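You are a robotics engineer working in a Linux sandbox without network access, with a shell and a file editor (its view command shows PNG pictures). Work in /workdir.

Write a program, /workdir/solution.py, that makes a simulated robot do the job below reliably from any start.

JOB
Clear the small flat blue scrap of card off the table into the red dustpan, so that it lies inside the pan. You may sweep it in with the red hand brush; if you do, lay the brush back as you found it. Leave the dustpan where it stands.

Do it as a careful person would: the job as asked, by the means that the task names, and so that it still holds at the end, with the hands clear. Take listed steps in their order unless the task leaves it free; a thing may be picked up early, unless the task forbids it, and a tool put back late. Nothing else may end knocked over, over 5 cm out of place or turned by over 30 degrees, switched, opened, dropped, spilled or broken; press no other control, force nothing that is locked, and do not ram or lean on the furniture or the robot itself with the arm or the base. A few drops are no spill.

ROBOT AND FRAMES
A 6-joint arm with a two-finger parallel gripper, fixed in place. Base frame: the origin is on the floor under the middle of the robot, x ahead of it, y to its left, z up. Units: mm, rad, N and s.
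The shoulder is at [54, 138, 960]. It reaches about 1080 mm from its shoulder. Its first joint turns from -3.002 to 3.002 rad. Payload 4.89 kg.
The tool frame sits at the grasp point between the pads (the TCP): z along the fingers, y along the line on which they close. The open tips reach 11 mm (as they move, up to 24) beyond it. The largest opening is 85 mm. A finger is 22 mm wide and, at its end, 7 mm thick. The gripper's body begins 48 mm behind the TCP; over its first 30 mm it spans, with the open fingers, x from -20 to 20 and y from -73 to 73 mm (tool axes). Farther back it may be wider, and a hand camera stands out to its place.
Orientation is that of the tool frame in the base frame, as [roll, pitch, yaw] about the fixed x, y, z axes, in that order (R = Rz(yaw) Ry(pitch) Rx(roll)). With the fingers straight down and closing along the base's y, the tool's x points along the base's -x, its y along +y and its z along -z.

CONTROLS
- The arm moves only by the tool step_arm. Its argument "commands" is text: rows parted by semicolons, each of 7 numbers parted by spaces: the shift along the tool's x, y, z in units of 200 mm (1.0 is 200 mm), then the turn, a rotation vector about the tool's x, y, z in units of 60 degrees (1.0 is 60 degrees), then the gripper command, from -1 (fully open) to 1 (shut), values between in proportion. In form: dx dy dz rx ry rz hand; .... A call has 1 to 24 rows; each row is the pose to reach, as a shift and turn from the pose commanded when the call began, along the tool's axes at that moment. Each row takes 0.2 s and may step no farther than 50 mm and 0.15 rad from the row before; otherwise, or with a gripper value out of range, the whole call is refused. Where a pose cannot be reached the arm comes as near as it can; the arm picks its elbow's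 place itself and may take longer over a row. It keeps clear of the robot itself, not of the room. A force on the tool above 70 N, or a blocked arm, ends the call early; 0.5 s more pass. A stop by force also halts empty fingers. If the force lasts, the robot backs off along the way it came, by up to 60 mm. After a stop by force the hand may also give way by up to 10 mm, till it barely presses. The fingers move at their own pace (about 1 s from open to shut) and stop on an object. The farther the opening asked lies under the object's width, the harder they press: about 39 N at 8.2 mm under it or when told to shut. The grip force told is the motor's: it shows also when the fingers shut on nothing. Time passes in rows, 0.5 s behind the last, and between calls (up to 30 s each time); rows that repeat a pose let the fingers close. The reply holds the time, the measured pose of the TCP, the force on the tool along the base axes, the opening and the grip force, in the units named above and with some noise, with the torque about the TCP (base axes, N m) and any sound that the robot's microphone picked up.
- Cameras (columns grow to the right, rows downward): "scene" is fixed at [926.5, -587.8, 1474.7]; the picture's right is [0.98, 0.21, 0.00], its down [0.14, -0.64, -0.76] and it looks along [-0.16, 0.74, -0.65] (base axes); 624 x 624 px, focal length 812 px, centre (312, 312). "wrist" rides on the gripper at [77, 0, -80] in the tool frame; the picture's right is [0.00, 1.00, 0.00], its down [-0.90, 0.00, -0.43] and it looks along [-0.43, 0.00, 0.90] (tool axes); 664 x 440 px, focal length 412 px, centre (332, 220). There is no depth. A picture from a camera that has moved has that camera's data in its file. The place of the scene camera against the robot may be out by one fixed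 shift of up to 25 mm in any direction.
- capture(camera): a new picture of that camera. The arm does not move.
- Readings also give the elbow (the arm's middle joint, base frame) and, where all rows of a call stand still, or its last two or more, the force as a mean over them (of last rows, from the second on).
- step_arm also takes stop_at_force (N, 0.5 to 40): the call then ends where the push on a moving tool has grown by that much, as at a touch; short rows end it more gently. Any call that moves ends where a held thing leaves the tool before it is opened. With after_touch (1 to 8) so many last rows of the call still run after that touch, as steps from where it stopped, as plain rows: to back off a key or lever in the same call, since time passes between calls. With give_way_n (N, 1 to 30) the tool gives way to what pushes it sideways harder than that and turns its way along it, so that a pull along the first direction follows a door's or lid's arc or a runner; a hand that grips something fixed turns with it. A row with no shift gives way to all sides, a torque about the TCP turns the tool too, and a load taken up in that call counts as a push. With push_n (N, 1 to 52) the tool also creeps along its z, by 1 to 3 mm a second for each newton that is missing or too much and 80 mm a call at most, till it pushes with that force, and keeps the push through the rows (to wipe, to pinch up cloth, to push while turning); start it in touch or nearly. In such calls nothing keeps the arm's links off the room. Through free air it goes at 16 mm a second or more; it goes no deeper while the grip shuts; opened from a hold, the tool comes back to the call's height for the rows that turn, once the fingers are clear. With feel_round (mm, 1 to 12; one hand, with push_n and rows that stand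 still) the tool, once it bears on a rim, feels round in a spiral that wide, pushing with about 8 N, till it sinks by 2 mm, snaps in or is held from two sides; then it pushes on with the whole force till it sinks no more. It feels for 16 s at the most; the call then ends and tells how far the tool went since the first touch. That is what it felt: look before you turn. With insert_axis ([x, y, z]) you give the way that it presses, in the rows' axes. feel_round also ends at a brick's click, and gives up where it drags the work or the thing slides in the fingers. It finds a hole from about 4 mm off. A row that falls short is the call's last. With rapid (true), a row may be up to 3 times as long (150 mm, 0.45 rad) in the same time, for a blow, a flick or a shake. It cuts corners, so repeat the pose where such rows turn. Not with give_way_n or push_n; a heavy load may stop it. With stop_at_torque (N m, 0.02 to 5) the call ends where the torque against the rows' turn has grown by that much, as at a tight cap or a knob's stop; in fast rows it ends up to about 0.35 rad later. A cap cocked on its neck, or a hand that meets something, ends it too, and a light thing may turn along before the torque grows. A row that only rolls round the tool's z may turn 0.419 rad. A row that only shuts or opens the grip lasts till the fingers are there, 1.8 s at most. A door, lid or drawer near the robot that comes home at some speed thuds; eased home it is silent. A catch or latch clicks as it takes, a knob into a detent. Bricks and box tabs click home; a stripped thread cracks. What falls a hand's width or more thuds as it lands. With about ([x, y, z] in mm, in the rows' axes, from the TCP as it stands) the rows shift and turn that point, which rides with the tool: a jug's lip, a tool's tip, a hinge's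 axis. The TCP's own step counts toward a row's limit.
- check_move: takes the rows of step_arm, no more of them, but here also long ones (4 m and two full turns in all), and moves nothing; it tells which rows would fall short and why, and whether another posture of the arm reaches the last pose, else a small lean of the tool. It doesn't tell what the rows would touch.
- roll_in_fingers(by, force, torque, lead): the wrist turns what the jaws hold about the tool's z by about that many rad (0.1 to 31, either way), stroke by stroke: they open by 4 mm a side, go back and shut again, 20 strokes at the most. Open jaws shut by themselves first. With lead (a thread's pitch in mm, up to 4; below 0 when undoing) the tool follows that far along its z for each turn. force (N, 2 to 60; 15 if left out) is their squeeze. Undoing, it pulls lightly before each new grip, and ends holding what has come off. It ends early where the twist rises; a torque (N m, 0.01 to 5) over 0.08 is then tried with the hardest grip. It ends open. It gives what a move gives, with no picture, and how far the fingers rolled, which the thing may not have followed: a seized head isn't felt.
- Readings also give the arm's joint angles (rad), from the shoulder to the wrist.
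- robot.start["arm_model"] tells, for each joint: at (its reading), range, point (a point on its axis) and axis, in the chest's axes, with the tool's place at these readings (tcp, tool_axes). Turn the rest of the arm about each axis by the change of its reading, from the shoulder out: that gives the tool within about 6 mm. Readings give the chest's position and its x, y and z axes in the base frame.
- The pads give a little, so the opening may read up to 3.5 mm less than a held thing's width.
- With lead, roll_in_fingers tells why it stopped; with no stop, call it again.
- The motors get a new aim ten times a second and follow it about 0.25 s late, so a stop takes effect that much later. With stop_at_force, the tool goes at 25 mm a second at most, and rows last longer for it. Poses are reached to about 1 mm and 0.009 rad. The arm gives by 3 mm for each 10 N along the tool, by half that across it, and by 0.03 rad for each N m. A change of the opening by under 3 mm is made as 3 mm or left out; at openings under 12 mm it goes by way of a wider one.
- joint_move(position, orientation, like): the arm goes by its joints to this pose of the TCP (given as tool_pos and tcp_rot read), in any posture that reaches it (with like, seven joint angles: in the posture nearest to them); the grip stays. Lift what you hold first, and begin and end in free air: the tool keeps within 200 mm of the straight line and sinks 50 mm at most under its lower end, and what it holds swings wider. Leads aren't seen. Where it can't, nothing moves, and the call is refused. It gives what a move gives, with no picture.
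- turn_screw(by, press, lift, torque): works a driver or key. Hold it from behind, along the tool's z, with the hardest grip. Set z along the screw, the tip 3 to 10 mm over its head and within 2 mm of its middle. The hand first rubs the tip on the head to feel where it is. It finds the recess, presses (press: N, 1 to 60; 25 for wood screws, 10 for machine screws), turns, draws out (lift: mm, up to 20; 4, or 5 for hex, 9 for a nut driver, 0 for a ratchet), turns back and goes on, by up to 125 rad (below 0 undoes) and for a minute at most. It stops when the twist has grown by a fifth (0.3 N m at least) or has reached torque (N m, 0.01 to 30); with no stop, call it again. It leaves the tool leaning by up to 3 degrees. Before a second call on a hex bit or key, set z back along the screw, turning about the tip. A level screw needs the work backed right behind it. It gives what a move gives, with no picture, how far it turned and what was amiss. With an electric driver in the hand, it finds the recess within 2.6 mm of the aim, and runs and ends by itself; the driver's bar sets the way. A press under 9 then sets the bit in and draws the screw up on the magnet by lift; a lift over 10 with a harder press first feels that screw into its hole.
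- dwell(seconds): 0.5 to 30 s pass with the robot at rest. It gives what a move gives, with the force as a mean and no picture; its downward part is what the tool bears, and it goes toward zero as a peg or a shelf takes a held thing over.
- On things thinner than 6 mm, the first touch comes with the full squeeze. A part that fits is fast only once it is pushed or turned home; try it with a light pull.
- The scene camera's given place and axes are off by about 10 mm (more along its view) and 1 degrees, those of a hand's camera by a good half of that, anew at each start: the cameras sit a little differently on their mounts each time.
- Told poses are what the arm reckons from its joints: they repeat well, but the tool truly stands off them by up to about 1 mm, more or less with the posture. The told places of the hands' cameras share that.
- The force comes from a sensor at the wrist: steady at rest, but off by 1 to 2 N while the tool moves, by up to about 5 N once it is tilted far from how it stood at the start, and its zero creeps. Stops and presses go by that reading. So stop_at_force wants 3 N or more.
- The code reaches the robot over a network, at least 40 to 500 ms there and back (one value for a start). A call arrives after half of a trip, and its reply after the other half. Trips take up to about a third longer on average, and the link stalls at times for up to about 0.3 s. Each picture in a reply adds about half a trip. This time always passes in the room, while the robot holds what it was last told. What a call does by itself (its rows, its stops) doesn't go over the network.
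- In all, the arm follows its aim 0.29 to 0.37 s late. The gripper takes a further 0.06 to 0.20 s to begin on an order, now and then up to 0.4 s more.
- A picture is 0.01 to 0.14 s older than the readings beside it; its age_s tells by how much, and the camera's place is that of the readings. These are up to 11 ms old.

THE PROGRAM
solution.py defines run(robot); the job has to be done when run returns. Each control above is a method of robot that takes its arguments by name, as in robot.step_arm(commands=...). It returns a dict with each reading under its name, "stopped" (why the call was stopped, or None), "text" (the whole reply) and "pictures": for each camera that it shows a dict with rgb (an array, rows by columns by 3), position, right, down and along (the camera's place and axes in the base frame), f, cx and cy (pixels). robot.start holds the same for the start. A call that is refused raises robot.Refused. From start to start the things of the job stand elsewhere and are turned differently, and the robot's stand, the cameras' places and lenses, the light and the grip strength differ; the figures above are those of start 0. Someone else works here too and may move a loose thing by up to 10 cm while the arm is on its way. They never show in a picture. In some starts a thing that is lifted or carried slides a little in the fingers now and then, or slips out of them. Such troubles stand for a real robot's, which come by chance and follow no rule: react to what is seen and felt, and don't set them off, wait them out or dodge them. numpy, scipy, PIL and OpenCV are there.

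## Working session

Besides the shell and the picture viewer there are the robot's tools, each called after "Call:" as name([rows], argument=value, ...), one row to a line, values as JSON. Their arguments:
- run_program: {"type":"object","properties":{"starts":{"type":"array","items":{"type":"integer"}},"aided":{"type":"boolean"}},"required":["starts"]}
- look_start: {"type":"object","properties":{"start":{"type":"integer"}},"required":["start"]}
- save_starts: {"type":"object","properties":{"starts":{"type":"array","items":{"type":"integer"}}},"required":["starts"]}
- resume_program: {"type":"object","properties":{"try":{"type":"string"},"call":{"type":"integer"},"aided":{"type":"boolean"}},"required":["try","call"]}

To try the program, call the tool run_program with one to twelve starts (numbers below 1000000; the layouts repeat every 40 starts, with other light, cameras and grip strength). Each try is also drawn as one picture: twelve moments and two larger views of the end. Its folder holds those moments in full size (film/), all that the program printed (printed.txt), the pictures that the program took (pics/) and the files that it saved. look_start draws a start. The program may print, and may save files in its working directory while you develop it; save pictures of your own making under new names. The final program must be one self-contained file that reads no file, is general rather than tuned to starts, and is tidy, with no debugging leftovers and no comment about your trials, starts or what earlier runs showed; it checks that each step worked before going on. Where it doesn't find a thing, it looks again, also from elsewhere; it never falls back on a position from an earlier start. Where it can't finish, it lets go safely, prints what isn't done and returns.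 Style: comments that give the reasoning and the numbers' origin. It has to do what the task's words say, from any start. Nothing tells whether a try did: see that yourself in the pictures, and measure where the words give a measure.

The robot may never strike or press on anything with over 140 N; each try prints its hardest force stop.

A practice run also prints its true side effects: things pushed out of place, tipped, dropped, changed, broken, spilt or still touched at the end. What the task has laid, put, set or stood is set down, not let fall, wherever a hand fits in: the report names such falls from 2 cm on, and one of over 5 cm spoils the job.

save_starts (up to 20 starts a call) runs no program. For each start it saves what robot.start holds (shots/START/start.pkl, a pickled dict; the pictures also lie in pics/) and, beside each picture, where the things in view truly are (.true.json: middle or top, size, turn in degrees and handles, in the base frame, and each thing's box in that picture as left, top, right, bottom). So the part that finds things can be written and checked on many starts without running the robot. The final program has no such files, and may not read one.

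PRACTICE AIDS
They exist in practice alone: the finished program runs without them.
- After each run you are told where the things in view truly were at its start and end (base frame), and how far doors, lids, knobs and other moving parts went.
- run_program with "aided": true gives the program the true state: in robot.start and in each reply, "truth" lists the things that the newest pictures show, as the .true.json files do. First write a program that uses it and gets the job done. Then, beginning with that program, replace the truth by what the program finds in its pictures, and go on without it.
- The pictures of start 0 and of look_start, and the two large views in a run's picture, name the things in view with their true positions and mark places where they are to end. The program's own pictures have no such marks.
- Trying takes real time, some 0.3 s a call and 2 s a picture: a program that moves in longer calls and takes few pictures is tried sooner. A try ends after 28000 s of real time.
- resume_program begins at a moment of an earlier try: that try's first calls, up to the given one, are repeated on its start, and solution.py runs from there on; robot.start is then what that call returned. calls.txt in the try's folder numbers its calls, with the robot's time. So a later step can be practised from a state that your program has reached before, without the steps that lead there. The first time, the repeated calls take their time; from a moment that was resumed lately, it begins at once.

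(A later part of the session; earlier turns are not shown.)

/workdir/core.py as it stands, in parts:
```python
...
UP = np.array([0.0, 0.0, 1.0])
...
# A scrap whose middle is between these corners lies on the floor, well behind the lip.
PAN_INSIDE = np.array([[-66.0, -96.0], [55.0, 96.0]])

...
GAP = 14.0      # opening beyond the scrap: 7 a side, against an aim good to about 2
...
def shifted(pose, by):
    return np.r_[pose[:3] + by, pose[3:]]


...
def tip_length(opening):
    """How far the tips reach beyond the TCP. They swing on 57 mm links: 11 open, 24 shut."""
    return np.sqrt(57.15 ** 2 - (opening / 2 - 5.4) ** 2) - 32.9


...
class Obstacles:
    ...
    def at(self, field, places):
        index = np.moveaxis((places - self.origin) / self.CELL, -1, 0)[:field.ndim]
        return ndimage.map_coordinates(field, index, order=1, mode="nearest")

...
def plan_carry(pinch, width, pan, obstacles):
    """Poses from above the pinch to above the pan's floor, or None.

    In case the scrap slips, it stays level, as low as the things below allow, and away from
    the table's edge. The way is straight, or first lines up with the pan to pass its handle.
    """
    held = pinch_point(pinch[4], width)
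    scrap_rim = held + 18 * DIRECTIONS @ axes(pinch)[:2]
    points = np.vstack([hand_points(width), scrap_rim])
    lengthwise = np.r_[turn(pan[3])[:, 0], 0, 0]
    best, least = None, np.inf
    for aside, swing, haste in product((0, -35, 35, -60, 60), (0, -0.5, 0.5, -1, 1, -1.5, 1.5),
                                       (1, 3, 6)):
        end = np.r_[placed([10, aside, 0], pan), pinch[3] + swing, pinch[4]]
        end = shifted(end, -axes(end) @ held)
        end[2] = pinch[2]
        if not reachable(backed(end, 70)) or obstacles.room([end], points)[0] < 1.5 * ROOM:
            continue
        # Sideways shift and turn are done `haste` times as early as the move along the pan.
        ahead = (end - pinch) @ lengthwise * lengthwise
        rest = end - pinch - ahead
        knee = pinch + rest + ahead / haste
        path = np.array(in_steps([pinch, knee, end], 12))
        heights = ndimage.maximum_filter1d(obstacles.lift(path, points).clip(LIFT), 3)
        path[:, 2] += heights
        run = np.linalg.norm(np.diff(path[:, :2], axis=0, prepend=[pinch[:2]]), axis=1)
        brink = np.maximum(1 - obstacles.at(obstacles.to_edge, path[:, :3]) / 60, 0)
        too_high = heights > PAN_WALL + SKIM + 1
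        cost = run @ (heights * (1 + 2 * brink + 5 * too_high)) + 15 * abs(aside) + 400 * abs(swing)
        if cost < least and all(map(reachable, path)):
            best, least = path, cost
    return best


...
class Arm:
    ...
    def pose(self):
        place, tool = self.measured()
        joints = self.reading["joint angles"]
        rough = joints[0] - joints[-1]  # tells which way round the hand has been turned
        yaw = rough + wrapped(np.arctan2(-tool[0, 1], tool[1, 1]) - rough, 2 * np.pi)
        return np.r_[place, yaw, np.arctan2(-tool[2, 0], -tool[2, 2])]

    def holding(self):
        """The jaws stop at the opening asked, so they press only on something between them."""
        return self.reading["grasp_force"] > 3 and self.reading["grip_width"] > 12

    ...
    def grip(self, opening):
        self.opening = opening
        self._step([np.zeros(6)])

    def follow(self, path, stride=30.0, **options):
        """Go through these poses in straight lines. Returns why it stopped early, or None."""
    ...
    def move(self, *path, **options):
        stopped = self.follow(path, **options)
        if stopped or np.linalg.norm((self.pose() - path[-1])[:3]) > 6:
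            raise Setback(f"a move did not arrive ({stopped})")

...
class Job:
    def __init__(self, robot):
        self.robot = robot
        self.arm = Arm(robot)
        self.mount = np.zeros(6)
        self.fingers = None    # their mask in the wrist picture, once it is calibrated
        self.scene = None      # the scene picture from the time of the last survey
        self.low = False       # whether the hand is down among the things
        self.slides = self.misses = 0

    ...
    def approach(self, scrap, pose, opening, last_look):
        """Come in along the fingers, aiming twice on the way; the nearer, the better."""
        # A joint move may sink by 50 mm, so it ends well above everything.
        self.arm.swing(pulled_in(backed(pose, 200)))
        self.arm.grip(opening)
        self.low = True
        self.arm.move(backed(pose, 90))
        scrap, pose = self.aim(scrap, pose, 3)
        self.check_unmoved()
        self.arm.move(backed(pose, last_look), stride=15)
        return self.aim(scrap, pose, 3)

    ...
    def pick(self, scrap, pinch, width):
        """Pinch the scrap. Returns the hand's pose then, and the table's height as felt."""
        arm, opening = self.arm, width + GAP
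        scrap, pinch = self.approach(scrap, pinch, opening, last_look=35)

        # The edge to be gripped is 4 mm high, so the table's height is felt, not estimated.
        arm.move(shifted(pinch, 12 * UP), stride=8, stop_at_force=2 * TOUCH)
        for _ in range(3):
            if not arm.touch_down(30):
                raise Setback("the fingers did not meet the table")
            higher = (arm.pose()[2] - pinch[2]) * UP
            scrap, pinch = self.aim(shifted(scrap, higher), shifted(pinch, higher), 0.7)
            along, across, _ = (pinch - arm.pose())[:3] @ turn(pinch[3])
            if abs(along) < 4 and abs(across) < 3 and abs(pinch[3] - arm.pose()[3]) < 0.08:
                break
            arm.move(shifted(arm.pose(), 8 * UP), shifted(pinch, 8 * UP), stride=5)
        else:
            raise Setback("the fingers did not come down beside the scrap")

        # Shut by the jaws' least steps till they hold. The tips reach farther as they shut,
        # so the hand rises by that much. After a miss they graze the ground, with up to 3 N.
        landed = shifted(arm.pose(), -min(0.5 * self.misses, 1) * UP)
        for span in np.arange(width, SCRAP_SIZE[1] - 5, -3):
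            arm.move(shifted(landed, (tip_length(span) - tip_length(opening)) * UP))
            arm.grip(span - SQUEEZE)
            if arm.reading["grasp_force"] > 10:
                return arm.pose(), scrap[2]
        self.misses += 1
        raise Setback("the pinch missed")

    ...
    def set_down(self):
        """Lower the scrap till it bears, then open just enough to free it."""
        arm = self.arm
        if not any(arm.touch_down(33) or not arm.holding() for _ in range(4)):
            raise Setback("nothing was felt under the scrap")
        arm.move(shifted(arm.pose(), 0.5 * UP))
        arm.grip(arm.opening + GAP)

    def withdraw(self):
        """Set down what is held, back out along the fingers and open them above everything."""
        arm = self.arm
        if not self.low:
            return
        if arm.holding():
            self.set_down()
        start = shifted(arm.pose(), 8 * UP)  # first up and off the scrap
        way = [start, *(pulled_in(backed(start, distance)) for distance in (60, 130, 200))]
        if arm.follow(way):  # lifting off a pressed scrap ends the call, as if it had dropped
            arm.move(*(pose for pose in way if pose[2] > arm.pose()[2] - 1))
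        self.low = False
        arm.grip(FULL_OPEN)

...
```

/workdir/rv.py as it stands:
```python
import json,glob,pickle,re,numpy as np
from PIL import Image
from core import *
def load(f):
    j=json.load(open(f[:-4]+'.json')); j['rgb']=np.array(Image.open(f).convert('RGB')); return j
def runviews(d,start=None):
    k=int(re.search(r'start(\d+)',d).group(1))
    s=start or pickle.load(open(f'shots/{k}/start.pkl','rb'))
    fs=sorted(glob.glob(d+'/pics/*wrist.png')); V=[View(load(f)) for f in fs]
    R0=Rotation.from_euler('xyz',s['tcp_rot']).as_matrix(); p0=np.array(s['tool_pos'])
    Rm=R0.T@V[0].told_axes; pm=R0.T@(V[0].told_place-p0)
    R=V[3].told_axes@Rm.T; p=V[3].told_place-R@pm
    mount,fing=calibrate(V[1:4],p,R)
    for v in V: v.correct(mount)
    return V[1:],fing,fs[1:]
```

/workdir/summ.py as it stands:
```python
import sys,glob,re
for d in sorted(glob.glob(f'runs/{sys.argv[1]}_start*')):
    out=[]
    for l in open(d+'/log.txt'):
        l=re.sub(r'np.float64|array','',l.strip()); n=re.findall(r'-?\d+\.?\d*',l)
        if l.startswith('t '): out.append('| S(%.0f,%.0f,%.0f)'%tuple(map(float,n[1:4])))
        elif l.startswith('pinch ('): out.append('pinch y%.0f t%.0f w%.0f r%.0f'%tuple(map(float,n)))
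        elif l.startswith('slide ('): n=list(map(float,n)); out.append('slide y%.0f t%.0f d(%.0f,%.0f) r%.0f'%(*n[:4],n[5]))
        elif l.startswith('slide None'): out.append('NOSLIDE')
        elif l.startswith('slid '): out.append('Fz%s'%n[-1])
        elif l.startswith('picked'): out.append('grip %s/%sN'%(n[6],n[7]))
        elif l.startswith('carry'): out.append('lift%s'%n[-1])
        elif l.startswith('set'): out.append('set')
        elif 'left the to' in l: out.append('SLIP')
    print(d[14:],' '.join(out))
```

Call:
run_program(starts=[82,91,122,131], aided=true)

```text
start 82: the program ran to its end; ended at 670 s after 478 calls; force stops 0; side effects: none; picture: runs/025_start82/film.png
truly, at the start (base frame, mm): mosquito mat middle [750.0, 155.0, 862.0], turned -158.0 degrees; dustpan top [850.0, -120.0, 865.0], turned 90.0 degrees
truly, at the end (base frame, mm): mosquito mat middle [846.0, -119.0, 866.0], turned -91.0 degrees; dustpan top [848.0, -121.0, 865.0], turned 91.0 degrees; dustpan middle [848.0, -159.0, 892.0], turned 91.0 degrees; bread basket middle [1085.0, -170.0, 897.0], turned -90.0 degrees; slice of bread middle [1083.0, -114.0, 873.0]; slice of bread middle [1082.0, -227.0, 873.0]; egg middle [1070.0, 44.0, 885.0], turned 1.0 degrees; egg middle [1070.0, 90.0, 885.0], turned 1.0 degrees; egg tray middle [1070.0, 90.0, 871.0], turned -90.0 degrees
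truly, parts that move: nutcracker lever turns from -100 (shut) to 6 (open) degrees: -100 at the start, -100 to -100 on the way, -100 at the end; toaster browning dial turns from 0 (shut) to 250 (open) degrees: 100 at the start, 100 to 100 on the way, 100 at the end
trial rel [77. 18.  3.] yaw 8 tilt 6 pan ([850.0, -120.0], 90.0)
   done 1 rel [11. -4.  1.] yaw 3 tilt 0 pan ([846.0, -121.0], 91.0)
trial rel [142.  34.  -2.] yaw 48 tilt 4 pan ([847.0, -121.0], 91.0)
   done 1 rel [9. 2. 1.] yaw 46 tilt 0 pan ([847.0, -121.0], 91.0)
trial rel [127.  26.  -1.] yaw 27 tilt 8 pan ([847.0, -121.0], 91.0)
   done 1 rel [-8.  2.  1.] yaw -2 tilt 0 pan ([847.0, -121.0], 91.0)
(setup) a move did not arrive (stopped in row 10
(setup) a move did not arrive (stopped in row 12
trial rel [123.  11.   0.] yaw -37 tilt 8 pan ([848.0, -121.0], 91.0)
   setback a move did not arrive (stopped in row 8: the held thing left the tool;
   done 2 rel [11. -0.  1.] yaw 0 tilt 0 pan ([848.0, -121.0], 91.0)
trial rel [140.  42.  -2.] yaw -151 tilt 4 pan ([848.0, -121.0], 91.0)
   done 1 rel [3. 1. 1.] yaw -179 tilt 0 pan ([848.0, -121.0], 91.0)
trial rel [134.  24.  -1.] yaw -161 tilt 5 pan ([848.0, -121.0], 91.0)
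   done 1 rel [2. 2. 1.] yaw -182 tilt 0 pan ([848.0, -121.0], 91.0)

start 91: the program ran to its end; ended at 512 s after 362 calls; force stops 0; side effects: mosquito mat is still touched; picture: runs/025_start91/film.png
truly, at the start (base frame, mm): mosquito mat middle [790.0, 100.0, 862.0], turned 82.0 degrees; dustpan top [893.0, -139.0, 865.0], turned 87.0 degrees
truly, at the end (base frame, mm): mosquito mat middle [866.0, 8.0, 863.0], turned -50.0 degrees; dustpan top [893.0, -140.0, 865.0], turned 87.0 degrees; dustpan middle [891.0, -178.0, 892.0], turned 87.0 degrees; egg middle [1120.0, 94.0, 885.0], turned 1.0 degrees; slice of bread middle [1133.0, -64.0, 873.0]; egg tray middle [1120.0, 140.0, 871.0], turned -90.0 degrees; bread basket middle [1135.0, -120.0, 897.0], turned -90.0 degrees; slice of bread middle [1132.0, -177.0, 873.0]
truly, parts that move: nutcracker lever turns from -100 (shut) to 6 (open) degrees: -100 at the start, -100 to -100 on the way, -100 at the end
trial rel [135.  13.  -2.] yaw -96 tilt 6 pan ([893.0, -139.0], 87.0)
   setback a move did not arrive (stopped in row 3: the held thing left the tool;
   done 2 rel [5. 2. 1.] yaw -88 tilt 0 pan ([893.0, -139.0], 87.0)
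(setup) a move did not arrive (stopped in row 11
trial rel [57. 15.  1.] yaw -53 tilt 0 pan ([893.0, -139.0], 87.0)
   done 1 rel [8. 2. 1.] yaw -52 tilt 0 pan ([893.0, -139.0], 87.0)
trial rel [127.  26.   0.] yaw -29 tilt 7 pan ([893.0, -140.0], 87.0)
   done 1 rel [1. 3. 1.] yaw 1 tilt 0 pan ([893.0, -140.0], 87.0)
trial rel [131.  13.  -1.] yaw -3 tilt 7 pan ([893.0, -140.0], 87.0)
   setback a move did not arrive (stopped in row 11: the held thing left the tool
   done 2 rel [46.  6.  1.] yaw -2 tilt 0 pan ([893.0, -140.0], 87.0)
trial rel [145.  32.  -2.] yaw -134 tilt 3 pan ([893.0, -140.0], 87.0)
   setback a move did not arrive (stopped in row 2: the held thing left the tool;
   setback a move did not arrive (stopped in row 1: the held thing left the tool;
   setback a move did not arrive (stopped in row 1: the held thing left the tool;
   setback a move did not arrive (stopped in row 1: the held thing left the tool;
FAILED rel [146.  35.  -2.] yaw -137 tilt 5 pan ([893.0, -140.0], 87.0)

start 122: the program ran to its end; ended at 108 s after 86 calls; force stops 0; side effects: none; picture: runs/025_start122/film.png
truly, at the start (base frame, mm): mosquito mat middle [750.0, 155.0, 862.0], turned -158.0 degrees; dustpan top [850.0, -120.0, 865.0], turned 90.0 degrees
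truly, at the end (base frame, mm): mosquito mat middle [793.0, -148.0, 865.0], turned -140.0 degrees; dustpan top [850.0, -120.0, 865.0], turned 90.0 degrees; dustpan middle [850.0, -158.0, 892.0], turned 90.0 degrees; bread basket middle [1085.0, -170.0, 897.0], turned -90.0 degrees; slice of bread middle [1083.0, -114.0, 873.0]; slice of bread middle [1082.0, -227.0, 873.0]; egg middle [1070.0, 44.0, 885.0], turned 1.0 degrees; egg middle [1070.0, 90.0, 885.0], turned 1.0 degrees; egg tray middle [1070.0, 90.0, 871.0], turned -90.0 degrees; egg middle [1070.0, 136.0, 885.0], turned -1.0 degrees
truly, parts that move: nutcracker lever turns from -100 (shut) to 6 (open) degrees: -100 at the start, -100 to -100 on the way, -100 at the end
trial rel [130.   3.  -1.] yaw -231 tilt 6 pan ([850.0, -120.0], 90.0)
   done 1 rel [-1. -2.  1.] yaw -231 tilt 0 pan ([850.0, -120.0], 90.0)
(setup) the scrap has been moved
cornered [-27.5  58.1   3.2]

start 131: the program ran to its end; ended at 585 s after 432 calls; force stops 0; side effects: none; picture: runs/025_start131/film.png
truly, at the start (base frame, mm): mosquito mat middle [790.0, 100.0, 862.0], turned 82.0 degrees; dustpan top [893.0, -139.0, 865.0], turned 87.0 degrees
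truly, at the end (base frame, mm): mosquito mat middle [891.0, -130.0, 866.0], turned -91.0 degrees; dustpan top [891.0, -140.0, 865.0], turned 88.0 degrees; dustpan middle [890.0, -178.0, 892.0], turned 88.0 degrees; bread basket middle [1135.0, -120.0, 897.0], turned -90.0 degrees; slice of bread middle [1133.0, -64.0, 873.0]; slice of bread middle [1132.0, -177.0, 873.0]
truly, parts that move: nutcracker lever turns from -100 (shut) to 6 (open) degrees: -100 at the start, -100 to -100 on the way, -100 at the end
trial rel [133.   3.  -1.] yaw -3 tilt 5 pan ([893.0, -139.0], 87.0)
   done 1 rel [6. 0. 1.] yaw -2 tilt 0 pan ([893.0, -139.0], 87.0)
trial rel [77. 11.  3.] yaw -13 tilt 6 pan ([893.0, -139.0], 87.0)
   done 1 rel [14.  1.  1.] yaw -3 tilt 0 pan ([893.0, -139.0], 87.0)
trial rel [126.   7.  -1.] yaw -131 tilt 8 pan ([893.0, -139.0], 87.0)
   done 1 rel [ 6. -1.  1.] yaw -132 tilt 0 pan ([893.0, -139.0], 87.0)
trial rel [120.  23.   0.] yaw -143 tilt 9 pan ([893.0, -139.0], 87.0)
   done 1 rel [17. -2.  1.] yaw -180 tilt 0 pan ([892.0, -140.0], 88.0)
trial rel [136.  10.  -2.] yaw -250 tilt 8 pan ([892.0, -140.0], 88.0)
   done 1 rel [ 8. -1.  1.] yaw -252 tilt 0 pan ([891.0, -140.0], 88.0)
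trial rel [80. 22.  3.] yaw -215 tilt 6 pan ([891.0, -140.0], 88.0)
   setback a move did not arrive (stopped in row 1: the held thing left the tool;
   done 2 rel [10.  0.  1.] yaw -179 tilt 0 pan ([891.0, -140.0], 88.0)
```

```bash
cd /workdir && awk '/TRIAL/{n++} n==5' runs/025_start91/log.txt | sed 's/np.float64//' | cut -c1-120 | head -48; for r in 023_start2 023_start51 023_start91 025_start82 025_start91 025_start131 025_start122; do echo $r; grep -E "picked|TRIAL|set t" runs/$r/log.txt | awk '/TRIAL/{f=1;printf "| "} /picked/&&f{gsub(/\[[^]]*\]/,"");printf "%s/%sN ",$4,$5} /set t/&&f{printf "ok ";f=0}'; echo; done
```

```text
TRIAL
t 449.7 scrap [867.5   5.1 862.9 130.8] pan [ 891.3 -142.4  861.6   87.4] mount [ -1.6  -2.7 -13.7]
 pinch (array([87.4,  0. ]), 40, 'room 43')
  grip ((54.03326890059076),) 54.1 0.1
  aim [867.3   7.1 861.4 134.7] off [  0.2   2.7 -91.5   4.    0.1]
  aim [867.2   7.5 860.7 135. ] off [ -0.2   0.  -35.8  -0.   -0.1]
  aim [867.4   8.9 860.  134.7] off [-0.7  1.3 -0.6 -0.3 -0.1]
  grip ((38.03326890059076),) 39.6 35.9
 picked t 469.0 [868.1   7.5 883.2  91.6  -0.1] 39.6 35.9 [0.5, 0.0, 2.4]
 carry to [ 891.8 -132.4  898.2   91.6   -0.1] lift max 15
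  grip (85.0,) 85.2 0.1
t 485.0 scrap [866.6   5.8 862.2 130.1] pan [ 891.7 -142.4  860.5   87.1] mount [ -1.6  -2.7 -13.7]
 pinch (array([87.1,  0. ]), 39, 'room 41')
  grip ((53.95218389461622),) 54.1 0.1
  aim [865.8   7.6 861.1 132. ] off [ -0.3   1.6 -91.2   1.9   0.3]
  aim [866.1   8.4 860.5 132.3] off [  0.2   1.1 -35.8   0.7  -0.2]
  aim [866.4   8.8 859.9 131.4] off [ 0.6  0.3 -0.2 -1.2  0.2]
  grip ((37.95218389461622),) 39.6 2.9
023_start2
| 38.0/18.7N ok | 39.3/19.1N ok | 35.2/36.5N ok | 38.7/18.8N ok | 34.8/19.3N ok | 36.8/18.2N ok 
023_start51
| 41.2/19.6N ok | 40.4/19.7N ok | 35.2/19.0N ok | 40.8/19.9N ok | 35.2/18.7N ok | 38.8/20.4N ok 
023_start91
| 34.9/16.7N 34.9/20.1N ok | 40.5/17.8N ok | 34.9/17.2N ok | 35.2/20.8N ok | ok | 21.9/18.4N ok 
025_start82
| 21.9/18.3N ok | 40.5/17.9N ok | 21.9/18.2N ok | 21.9/18.2N 21.9/18.8N ok | 21.9/18.8N ok | 21.9/18.1N ok 
025_start91
| 35.2/17.3N 34.9/16.8N ok | 41.1/18.0N ok | 21.9/17.3N ok | 21.9/16.9N 21.9/17.2N | 39.6/35.9N 
025_start131
| 22.1/20.1N ok | 22.1/12.3N ok | 40.5/19.4N ok | 22.1/21.4N ok | 40.5/20.1N ok | 13.6/10.2N 22.1/19.8N ok 
025_start122
| 41.1/17.8N ok 
```

```bash
cd /workdir && python - <<'EOF'
s=open('core.py').read()
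def rep(a,b,n=1):
    global s
    assert s.count(a)==n,(a,s.count(a))
    s=s.replace(a,b)
rep('''        self.low = False       # whether the hand is down among the things
''','''        self.entry = None      # while the hand is down among the things, its opening on entry
''')
rep('''        self.low = True
''','''        self.entry = opening
''')
rep('''            arm.move(shifted(landed, (tip_length(span) - tip_length(opening)) * UP))
''','''            arm.follow([shifted(landed, (tip_length(span) - tip_length(opening)) * UP)])
''')
rep('''        """Lower the scrap till it bears, then open just enough to free it."""''','''        """Lower the scrap till it bears, then take the load off it."""''')
rep('''        arm.move(shifted(arm.pose(), 0.5 * UP))
        arm.grip(arm.opening + GAP)
''','''        arm.follow([shifted(arm.pose(), 0.5 * UP)])
''')
rep('''        """Set down what is held, back out along the fingers and open them above everything."""
        arm = self.arm
        if not self.low:
            return
        if arm.holding():
            self.set_down()
''','''        """Set down what is held, let go, back out along the fingers and open them fully."""
        arm = self.arm
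        if self.entry is None:
            return
        if arm.holding():
            self.set_down()
        arm.grip(self.entry)
''')
rep('''        self.low = False
''','''        self.entry = None
''')
open('core.py','w').write(s)
EOF
awk 'length>100' core.py; cat core.py tail.py > solution.py; tail -14 runs/025_start91/calls.txt | tr '\n' ';'; awk '$2>468 && $2<487' runs/025_start91/calls.txt | tr '\n' ';'
```

```text
349 493.9 s capture;350 495.7 s step_arm;351 496.0 s capture;352 497.9 s step_arm;353 500.8 s step_arm;354 501.1 s capture;355 502.3 s step_arm;356 504.4 s step_arm;357 505.9 s step_arm;358 507.2 s step_arm;359 508.7 s step_arm;360 510.2 s step_arm;361 511.5 s step_arm;362 511.7 s capture;332 469.0 s step_arm;333 470.0 s step_arm;334 473.0 s step_arm;335 474.9 s step_arm;336 475.2 s capture;337 478.2 s joint_move;338 478.4 s capture;339 479.9 s joint_move;340 480.2 s capture;341 481.7 s joint_move;342 481.9 s capture;343 485.0 s joint_move;344 485.3 s capture;
```

Call:
resume_program(try="025_start91", call=335, aided=true)

```text
start 91: the program ran to its end; ended at 527 s after 36 calls; force stops 0; side effects: none; picture: runs/026_start91/film.png
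truly, at the start (base frame, mm): mosquito mat middle [790.0, 100.0, 862.0], turned 82.0 degrees; dustpan top [893.0, -139.0, 865.0], turned 87.0 degrees
truly, at the end (base frame, mm): mosquito mat middle [885.0, -90.0, 866.0], turned -55.0 degrees; dustpan top [893.0, -140.0, 865.0], turned 87.0 degrees; dustpan middle [891.0, -178.0, 892.0], turned 87.0 degrees; bread basket middle [1135.0, -120.0, 897.0], turned -90.0 degrees; slice of bread middle [1133.0, -64.0, 873.0]; egg middle [1120.0, 94.0, 885.0], turned 1.0 degrees; slice of bread middle [1132.0, -177.0, 873.0]; egg tray middle [1120.0, 140.0, 871.0], turned -90.0 degrees
truly, parts that move: nutcracker lever turns from -100 (shut) to 6 (open) degrees: -100 at the start, -100 to -100 on the way, -100 at the end
Setback: a move did not arrive (stopped in row 11: the held thing left the tool; the commanded pose is now the measured one).
Done: the scrap lies inside the dustpan.
```

Call:
resume_program(try="019_start143", call=54)

```text
start 143: the program ran to its end; ended at 140 s after 34 calls; force stops 0; side effects: none; picture: runs/027_start143/film.png
truly, at the start (base frame, mm): mosquito mat middle [974.0, 220.0, 862.0], turned 6.0 degrees; dustpan top [900.0, -70.0, 865.0], turned 90.0 degrees
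truly, at the end (base frame, mm): mosquito mat middle [897.0, -68.0, 866.0], turned 5.0 degrees; dustpan top [900.0, -70.0, 865.0], turned 90.0 degrees; dustpan middle [900.0, -108.0, 892.0], turned 90.0 degrees; bread basket middle [1135.0, -120.0, 897.0], turned -90.0 degrees; slice of bread middle [1133.0, -64.0, 873.0]; slice of bread middle [1132.0, -177.0, 873.0]; egg middle [1120.0, 94.0, 885.0], turned 1.0 degrees; egg middle [1120.0, 140.0, 885.0], turned 1.0 degrees; egg tray middle [1120.0, 140.0, 871.0], turned -90.0 degrees; egg middle [1120.0, 186.0, 885.0], turned -1.0 degrees
truly, parts that move: nutcracker lever turns from -100 (shut) to 6 (open) degrees: -100 at the start, -100 to -100 on the way, -100 at the end
Done: the scrap lies inside the dustpan.
```

Call:
resume_program(try="017_start164", call=20)

```text
start 164: the program ran to its end; ended at 106 s after 60 calls; force stops 0; side effects: none; picture: runs/028_start164/film.png
truly, at the start (base frame, mm): mosquito mat middle [802.0, 207.0, 862.0], turned -24.0 degrees; dustpan top [892.0, -32.0, 865.0], turned -85.0 degrees
truly, at the end (base frame, mm): mosquito mat middle [858.0, -49.0, 866.0], turned -23.0 degrees; dustpan top [892.0, -32.0, 865.0], turned -85.0 degrees; dustpan middle [889.0, 5.0, 892.0], turned -85.0 degrees; bread basket middle [1135.0, -70.0, 897.0], turned -90.0 degrees; nutcracker lever middle [1120.0, -306.0, 1070.0], turned to -100.0 degrees (shut -100.0, open 6.0); slice of bread middle [1132.0, -127.0, 873.0]; slice of bread middle [1133.0, -14.0, 873.0]; egg middle [1120.0, 144.0, 885.0], turned 1.0 degrees; egg tray middle [1120.0, 190.0, 871.0], turned -90.0 degrees; toaster browning dial middle [1262.0, -20.0, 898.0], turned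 to 100.0 degrees (shut 0.0, open 250.0)
truly, parts that move: nutcracker lever turns from -100 (shut) to 6 (open) degrees: -100 at the start, -100 to -100 on the way, -100 at the end; toaster browning dial turns from 0 (shut) to 250 (open) degrees: 100 at the start, 100 to 100 on the way, 100 at the end
Drawing the scrap into the open first.
Done: the scrap lies inside the dustpan.
```

```bash
cd /workdir && python - <<'EOF'
s=open('core.py').read()
def rep(a,b,n=1):
    global s
    assert s.count(a)==n,(a,s.count(a))
    s=s.replace(a,b)
rep('''    In case the scrap slips, it stays level, as low as the things below allow, and away from
    the table's edge. The way is straight, or first lines up with the pan to pass its handle.
''','''    In case the scrap slips, it stays level, as low as the things below allow, and away from
    walls and the table's edge. The way is straight, or first lines up with the pan.
''')
rep('''    best, least = None, np.inf
    for aside''','''    margin = np.minimum(obstacles.to_edge, obstacles.distance[..., 0])
    best, least = None, np.inf
    for aside''')
rep("obstacles.at(obstacles.to_edge, path[:, :3]) / 60","obstacles.at(margin, path[:, :3]) / 60")
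open('core.py','w').write(s)
EOF
cat core.py tail.py > solution.py; python showob.py 017_start124:1 017_start134:1 017_start138:2 017_start174:2 017_start178:4 019_start122:1 019_start131:1 019_start129:1 019_start145:1 | grep -v "^   "
```

```text
017_start124:1 4 ['003', '005', '008', '010'] (array([156.,   0.]), 22, 28) None
017_start134:1 4 ['003', '005', '008', '010'] (array([48.,  0.]), 22, 13) None
017_start138:2 5 ['003', '006', '008', '011', '013'] (array([-5.,  0.]), 35, 23) None
017_start174:2 5 ['003', '005', '008', '010', '013'] (array([48.,  0.]), 22, 52) None
017_start178:4 5 ['027', '029', '031', '034', '036'] (array([-179.,    0.]), 35, 17) None
019_start122:1 4 ['003', '005', '008', '010'] (array([23.,  0.]), 22, 52) None
019_start131:1 4 ['003', '005', '008', '010'] (array([81.,  0.]), 22, 84) None
019_start129:1 4 ['003', '005', '008', '010'] (array([29.,  0.]), 22, 63) None
019_start145:1 4 ['003', '005', '008', '010'] (array([23.,  0.]), 35, 19) None
```

View /tmp/a.png

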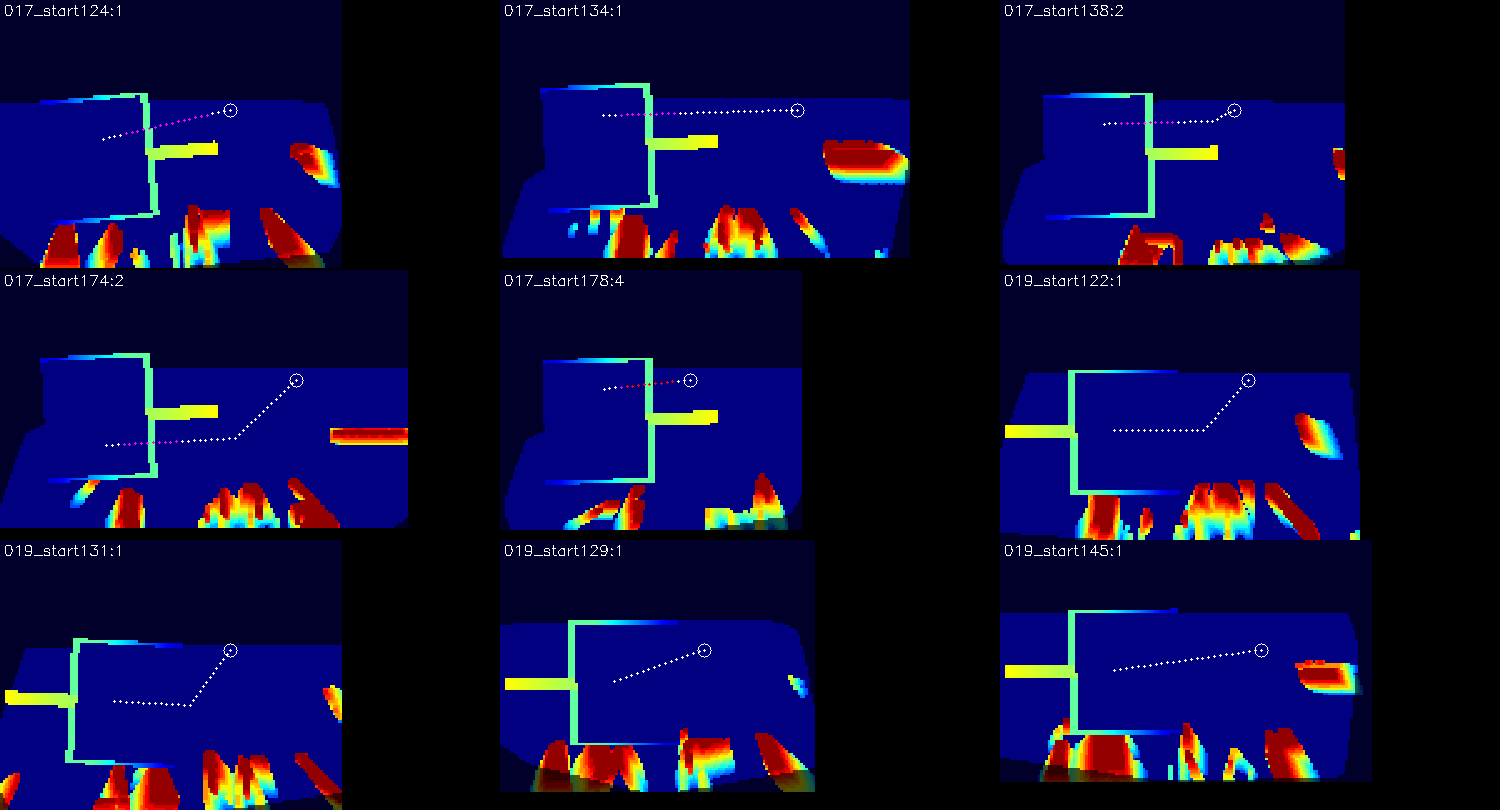

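```bash
cd /workdir && sed -i 's/PAN_INSIDE = np.array(\[\[-66.0, -96.0\]/PAN_INSIDE = np.array([[-70.0, -96.0]/' core.py && grep -n "PAN_INSIDE =" core.py && cat core.py tail.py > solution.py
```

```text
44:PAN_INSIDE = np.array([[-70.0, -96.0], [55.0, 96.0]])
```

Call:
run_program(starts=[200,203,206,209,210,212,215,216,217,220,221,224])

```text
start 200: the program ran to its end; ended at 115 s after 61 calls; force stops 0; side effects: none; picture: runs/029_start200/film.png
truly, at the start (base frame, mm): mosquito mat middle [987.0, 194.0, 862.0], turned 30.0 degrees; dustpan top [900.0, -120.0, 865.0], turned 90.0 degrees
truly, at the end (base frame, mm): mosquito mat middle [899.0, -112.0, 866.0], turned 29.0 degrees; dustpan top [900.0, -120.0, 865.0], turned 90.0 degrees; dustpan middle [900.0, -158.0, 892.0], turned 90.0 degrees; slice of bread middle [1133.0, -114.0, 873.0]; bread basket middle [1135.0, -170.0, 897.0], turned -90.0 degrees; egg middle [1120.0, 44.0, 885.0], turned 1.0 degrees; slice of bread middle [1132.0, -227.0, 873.0]; egg middle [1120.0, 90.0, 885.0], turned 1.0 degrees; egg tray middle [1120.0, 90.0, 871.0], turned -90.0 degrees; egg middle [1120.0, 136.0, 885.0], turned -1.0 degrees; blue mug middle [1103.0, 236.0, 906.0], turned -130.0 degrees
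truly, parts that move: egg boiler switch turns from -7 (shut) to 7 (open) degrees: -7 at the start, -7 to -7 on the way, -7 at the end
Drawing the scrap into the open first.
Done: the scrap lies inside the dustpan.

start 203: the program ran to its end; ended at 51 s after 36 calls; force stops 0; side effects: none; picture: runs/029_start203/film.png
truly, at the start (base frame, mm): mosquito mat middle [846.0, 225.0, 862.0], turned -88.0 degrees; dustpan top [900.0, -70.0, 865.0], turned 90.0 degrees
truly, at the end (base frame, mm): mosquito mat middle [902.0, -59.0, 866.0], turned -88.0 degrees; dustpan top [900.0, -70.0, 865.0], turned 90.0 degrees; dustpan middle [900.0, -108.0, 892.0], turned 90.0 degrees; bread basket middle [1135.0, -120.0, 897.0], turned -90.0 degrees; slice of bread middle [1133.0, -64.0, 873.0]; slice of bread middle [1132.0, -177.0, 873.0]; nutcracker lever middle [1120.0, -356.0, 1070.0], turned to -100.0 degrees (shut -100.0, open 6.0)
truly, parts that move: nutcracker lever turns from -100 (shut) to 6 (open) degrees: -100 at the start, -100 to -100 on the way, -100 at the end
Done: the scrap lies inside the dustpan.

start 206: the program ran to its end; ended at 144 s after 84 calls; force stops 0; side effects: none; picture: runs/029_start206/film.png
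truly, at the start (base frame, mm): mosquito mat middle [915.0, 233.0, 862.0], turned 130.0 degrees; dustpan top [850.0, -70.0, 865.0], turned 90.0 degrees; dustpan middle [850.0, -108.0, 892.0], turned 90.0 degrees
truly, at the end (base frame, mm): mosquito mat middle [848.0, -59.0, 866.0], turned 130.0 degrees; dustpan top [850.0, -70.0, 865.0], turned 90.0 degrees; dustpan middle [850.0, -108.0, 892.0], turned 90.0 degrees; bread basket middle [1085.0, -120.0, 897.0], turned -90.0 degrees; slice of bread middle [1083.0, -64.0, 873.0]; slice of bread middle [1082.0, -177.0, 873.0]; egg middle [1070.0, 94.0, 885.0], turned 1.0 degrees; egg tray middle [1070.0, 140.0, 871.0], turned -90.0 degrees
truly, parts that move: nutcracker lever turns from -100 (shut) to 6 (open) degrees: -100 at the start, -100 to -100 on the way, -100 at the end; toaster cancel button slides from 0 (shut) to 2 (open) mm: -0 at the start, -0 to -0 on the way, -0 at the end
Drawing the scrap into the open first.
Drawing the scrap into the open first.
Done: the scrap lies inside the dustpan.

start 209: the program ran to its end; ended at 44 s after 32 calls; force stops 0; side effects: none; picture: runs/029_start209/film.png
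truly, at the start (base frame, mm): mosquito mat middle [833.0, 174.0, 862.0], turned 31.0 degrees; dustpan top [900.0, -20.0, 865.0], turned 90.0 degrees
truly, at the end (base frame, mm): mosquito mat middle [901.0, -9.0, 866.0], turned 31.0 degrees; dustpan top [900.0, -20.0, 865.0], turned 90.0 degrees; dustpan middle [900.0, -58.0, 892.0], turned 90.0 degrees; slice of bread middle [1133.0, -14.0, 873.0]; bread basket middle [1135.0, -70.0, 897.0], turned -90.0 degrees; egg middle [1120.0, 144.0, 885.0], turned 1.0 degrees; egg middle [1120.0, 190.0, 885.0], turned 1.0 degrees; slice of bread middle [1132.0, -127.0, 873.0]; egg tray middle [1120.0, 190.0, 871.0], turned -90.0 degrees
truly, parts that move: nutcracker lever turns from -100 (shut) to 6 (open) degrees: -100 at the start, -100 to -100 on the way, -100 at the end
Done: the scrap lies inside the dustpan.

start 210: the program ran to its end; ended at 119 s after 81 calls; force stops 0; side effects: none; picture: runs/029_start210/film.png
truly, at the start (base frame, mm): mosquito mat middle [954.0, 174.0, 862.0], turned -84.0 degrees; dustpan top [950.0, -70.0, 865.0], turned 90.0 degrees
truly, at the end (base frame, mm): mosquito mat middle [918.0, -52.0, 866.0], turned -83.0 degrees; dustpan top [950.0, -70.0, 865.0], turned 90.0 degrees; dustpan middle [950.0, -108.0, 892.0], turned 90.0 degrees; egg middle [1170.0, 94.0, 885.0], turned 1.0 degrees; slice of bread middle [1183.0, -64.0, 873.0]; bread basket middle [1185.0, -120.0, 897.0], turned -90.0 degrees; egg middle [1170.0, 140.0, 885.0], turned 1.0 degrees; egg tray middle [1170.0, 140.0, 871.0], turned -90.0 degrees; slice of bread middle [1182.0, -177.0, 873.0]; egg middle [1170.0, 186.0, 885.0], turned -1.0 degrees; blue mug middle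 [1153.0, 286.0, 906.0], turned -130.0 degrees
Drawing the scrap into the open first.
Setback: the scrap is not in front of the fingers.
Setback: a move did not arrive (stopped in row 19: the held thing left the tool; the commanded pose is now the measured one).
Done: the scrap lies inside the dustpan.

start 212: the program ran to its end; ended at 104 s after 63 calls; force stops 0; side effects: none; picture: runs/029_start212/film.png
truly, at the start (base frame, mm): mosquito mat middle [843.0, 303.0, 862.0], turned -2.0 degrees; dustpan top [900.0, -20.0, 865.0], turned 90.0 degrees; dustpan middle [900.0, -58.0, 892.0], turned 90.0 degrees
truly, at the end (base frame, mm): mosquito mat middle [900.0, -12.0, 866.0], turned -1.0 degrees; dustpan top [900.0, -20.0, 865.0], turned 90.0 degrees; dustpan middle [900.0, -58.0, 892.0], turned 90.0 degrees; bread basket middle [1135.0, -70.0, 897.0], turned -90.0 degrees; slice of bread middle [1133.0, -14.0, 873.0]; slice of bread middle [1132.0, -127.0, 873.0]; egg tray middle [1120.0, 190.0, 871.0], turned -90.0 degrees
truly, parts that move: nutcracker lever turns from -100 (shut) to 6 (open) degrees: -100 at the start, -100 to -100 on the way, -100 at the end
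Setback: a move did not arrive (stopped in row 11: the held thing left the tool; the commanded pose is now the measured one).
Done: the scrap lies inside the dustpan.

start 215: the program ran to its end; ended at 63 s after 34 calls; force stops 0; side effects: none; picture: runs/029_start215/film.png
truly, at the start (base frame, mm): mosquito mat middle [911.0, 146.0, 862.0], turned -60.0 degrees; dustpan top [850.0, -70.0, 865.0], turned 90.0 degrees
truly, at the end (base frame, mm): mosquito mat middle [848.0, -61.0, 866.0], turned -60.0 degrees; dustpan top [850.0, -70.0, 865.0], turned 90.0 degrees; dustpan middle [850.0, -108.0, 892.0], turned 90.0 degrees; bread basket middle [1085.0, -120.0, 897.0], turned -90.0 degrees; slice of bread middle [1083.0, -64.0, 873.0]; slice of bread middle [1082.0, -177.0, 873.0]; egg middle [1070.0, 94.0, 885.0], turned 1.0 degrees; egg tray middle [1070.0, 140.0, 871.0], turned -90.0 degrees
truly, parts that move: nutcracker lever turns from -100 (shut) to 6 (open) degrees: -100 at the start, -100 to -100 on the way, -100 at the end
Done: the scrap lies inside the dustpan.

start 216: the program ran to its end; ended at 82 s after 60 calls; force stops 0; side effects: none; picture: runs/029_start216/film.png
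truly, at the start (base frame, mm): mosquito mat middle [879.0, 243.0, 862.0], turned -79.0 degrees; dustpan top [900.0, -70.0, 865.0], turned 90.0 degrees
truly, at the end (base frame, mm): mosquito mat middle [901.0, -63.0, 866.0], turned -78.0 degrees; dustpan top [900.0, -70.0, 865.0], turned 90.0 degrees; dustpan middle [900.0, -108.0, 892.0], turned 90.0 degrees; bread basket middle [1135.0, -120.0, 897.0], turned -90.0 degrees; slice of bread middle [1133.0, -64.0, 873.0]; slice of bread middle [1132.0, -177.0, 873.0]
truly, parts that move: nutcracker lever turns from -100 (shut) to 6 (open) degrees: -100 at the start, -100 to -100 on the way, -100 at the end
Setback: the scrap is not in front of the fingers.
Done: the scrap lies inside the dustpan.

start 217: the program ran to its end; ended at 107 s after 60 calls; force stops 0; side effects: none; picture: runs/029_start217/film.png
truly, at the start (base frame, mm): mosquito mat middle [892.0, 277.0, 862.0], turned -34.0 degrees; dustpan top [900.0, -70.0, 865.0], turned 90.0 degrees
truly, at the end (base frame, mm): mosquito mat middle [904.0, -60.0, 866.0], turned -39.0 degrees; dustpan top [900.0, -70.0, 865.0], turned 90.0 degrees; dustpan middle [900.0, -108.0, 892.0], turned 90.0 degrees; bread basket middle [1135.0, -120.0, 897.0], turned -90.0 degrees; slice of bread middle [1133.0, -64.0, 873.0]; slice of bread middle [1132.0, -177.0, 873.0]; egg middle [1120.0, 94.0, 885.0], turned 1.0 degrees; egg middle [1120.0, 140.0, 885.0], turned 1.0 degrees; egg tray middle [1120.0, 140.0, 871.0], turned -90.0 degrees; egg middle [1120.0, 186.0, 885.0], turned -1.0 degrees
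truly, parts that move: nutcracker lever turns from -100 (shut) to 6 (open) degrees: -100 at the start, -100 to -100 on the way, -100 at the end; egg boiler switch turns from -7 (shut) to 7 (open) degrees: -7 at the start, -7 to -7 on the way, -7 at the end
Drawing the scrap into the open first.
Done: the scrap lies inside the dustpan.

start 220: the program ran to its end; ended at 41 s after 32 calls; force stops 0; side effects: none; picture: runs/029_start220/film.png
truly, at the start (base frame, mm): mosquito mat middle [798.0, 134.0, 862.0], turned 112.0 degrees; dustpan top [900.0, -70.0, 865.0], turned 90.0 degrees; dustpan middle [900.0, -108.0, 892.0], turned 90.0 degrees
truly, at the end (base frame, mm): mosquito mat middle [903.0, -63.0, 866.0], turned 113.0 degrees; dustpan top [900.0, -70.0, 865.0], turned 90.0 degrees; dustpan middle [900.0, -108.0, 892.0], turned 90.0 degrees; bread basket middle [1135.0, -120.0, 897.0], turned -90.0 degrees; slice of bread middle [1133.0, -64.0, 873.0]; slice of bread middle [1132.0, -177.0, 873.0]; egg middle [1120.0, 94.0, 885.0], turned 1.0 degrees; egg tray middle [1120.0, 140.0, 871.0], turned -90.0 degrees
truly, parts that move: nutcracker lever turns from -100 (shut) to 6 (open) degrees: -100 at the start, -100 to -100 on the way, -100 at the end
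Done: the scrap lies inside the dustpan.

start 221: the program ran to its end; ended at 82 s after 60 calls; force stops 0; side effects: none; picture: runs/029_start221/film.png
truly, at the start (base frame, mm): mosquito mat middle [899.0, 272.0, 862.0], turned -162.0 degrees; dustpan top [850.0, -70.0, 865.0], turned 90.0 degrees
truly, at the end (base frame, mm): mosquito mat middle [850.0, -59.0, 866.0], turned -161.0 degrees; dustpan top [850.0, -70.0, 865.0], turned 90.0 degrees; dustpan middle [850.0, -108.0, 892.0], turned 90.0 degrees; slice of bread middle [1083.0, -64.0, 873.0]; bread basket middle [1085.0, -120.0, 897.0], turned -90.0 degrees; egg middle [1070.0, 94.0, 885.0], turned 1.0 degrees; slice of bread middle [1082.0, -177.0, 873.0]; egg tray middle [1070.0, 140.0, 871.0], turned -90.0 degrees; blue mug middle [1053.0, 286.0, 906.0], turned -130.0 degrees
truly, parts that move: nutcracker lever turns from -100 (shut) to 6 (open) degrees: -100 at the start, -100 to -100 on the way, -100 at the end
Drawing the scrap into the open first.
Done: the scrap lies inside the dustpan.

start 224: the program ran to its end; ended at 54 s after 36 calls; force stops 0; side effects: none; picture: runs/029_start224/film.png
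truly, at the start (base frame, mm): mosquito mat middle [862.0, 219.0, 862.0], turned -11.0 degrees; dustpan top [850.0, -70.0, 865.0], turned 90.0 degrees
truly, at the end (base frame, mm): mosquito mat middle [850.0, -58.0, 866.0], turned -11.0 degrees; dustpan top [850.0, -70.0, 865.0], turned 90.0 degrees; dustpan middle [850.0, -108.0, 892.0], turned 90.0 degrees; bread basket middle [1085.0, -120.0, 897.0], turned -90.0 degrees; slice of bread middle [1083.0, -64.0, 873.0]; slice of bread middle [1082.0, -177.0, 873.0]; egg middle [1070.0, 94.0, 885.0], turned 1.0 degrees; egg tray middle [1070.0, 140.0, 871.0], turned -90.0 degrees
truly, parts that move: nutcracker lever turns from -100 (shut) to 6 (open) degrees: -100 at the start, -100 to -100 on the way, -100 at the end
Done: the scrap lies inside the dustpan.
```

```bash
cd /workdir && python summ.py 029
```

```text
200 | S(988,196,863) pinch y28 t18 w22 r23 slide y30 t24 d(-87,-50) r29 Fz12.4 | S(900,146,862) pinch y32 t0 w22 r57 grip 22.1/17.9N lift15 set
203 | S(844,227,858) pinch y-89 t0 w22 r39 grip 22.0/20.0N lift15 set
206 | S(920,235,862) pinch y41 t6 w35 r27 slide y0 t12 d(-35,-20) r28 Fz6.7 | S(916,178,861) pinch y-50 t6 w22 r40 slide y0 t12 d(-35,20) r69 Fz7.8 | S(881,199,861) pinch y-50 t0 w22 r39 grip 22.0/17.3N lift15 set
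209 | S(834,175,863) pinch y29 t0 w22 r66 grip 22.0/17.9N lift15 set
210 | S(952,178,863) pinch y6 t12 w35 r68 slide y0 t12 d(-68,18) r68 Fz6.3 | S(886,195,863) pinch y-86 t0 w22 r60 | S(854,123,863) pinch y-83 t0 w22 r45 grip 21.8/18.6N lift15 SLIP | S(923,-49,866)
212 | S(844,303,859) pinch y-3 t0 w22 r30 grip 22.1/17.0N lift15 SLIP | S(868,159,858) pinch y-2 t0 w22 r77 grip 22.1/16.8N lift15 set
215 | S(912,141,863) pinch y-61 t0 w22 r44 grip 22.1/17.1N lift15 set
216 | S(880,242,863) pinch y100 t0 w22 r26 | S(836,267,863) pinch y-80 t0 w22 r26 grip 22.0/20.6N lift15 set
217 | S(892,278,860) pinch y59 t24 w35 r25 slide y30 t24 d(-61,-35) r24 Fz6.7 | S(817,339,860) pinch y-40 t0 w22 r24 grip 22.0/17.4N lift15 set
220 | S(797,132,862) pinch y-68 t0 w22 r47 grip 22.0/18.1N lift15 set
221 | S(900,273,860) slide y75 t24 d(-35,-61) r28 Fz6.2 | S(866,214,860) pinch y17 t0 w22 r41 grip 21.8/17.5N lift15 set
224 | S(865,219,861) pinch y-10 t0 w22 r36 grip 22.1/20.5N lift15 set
```

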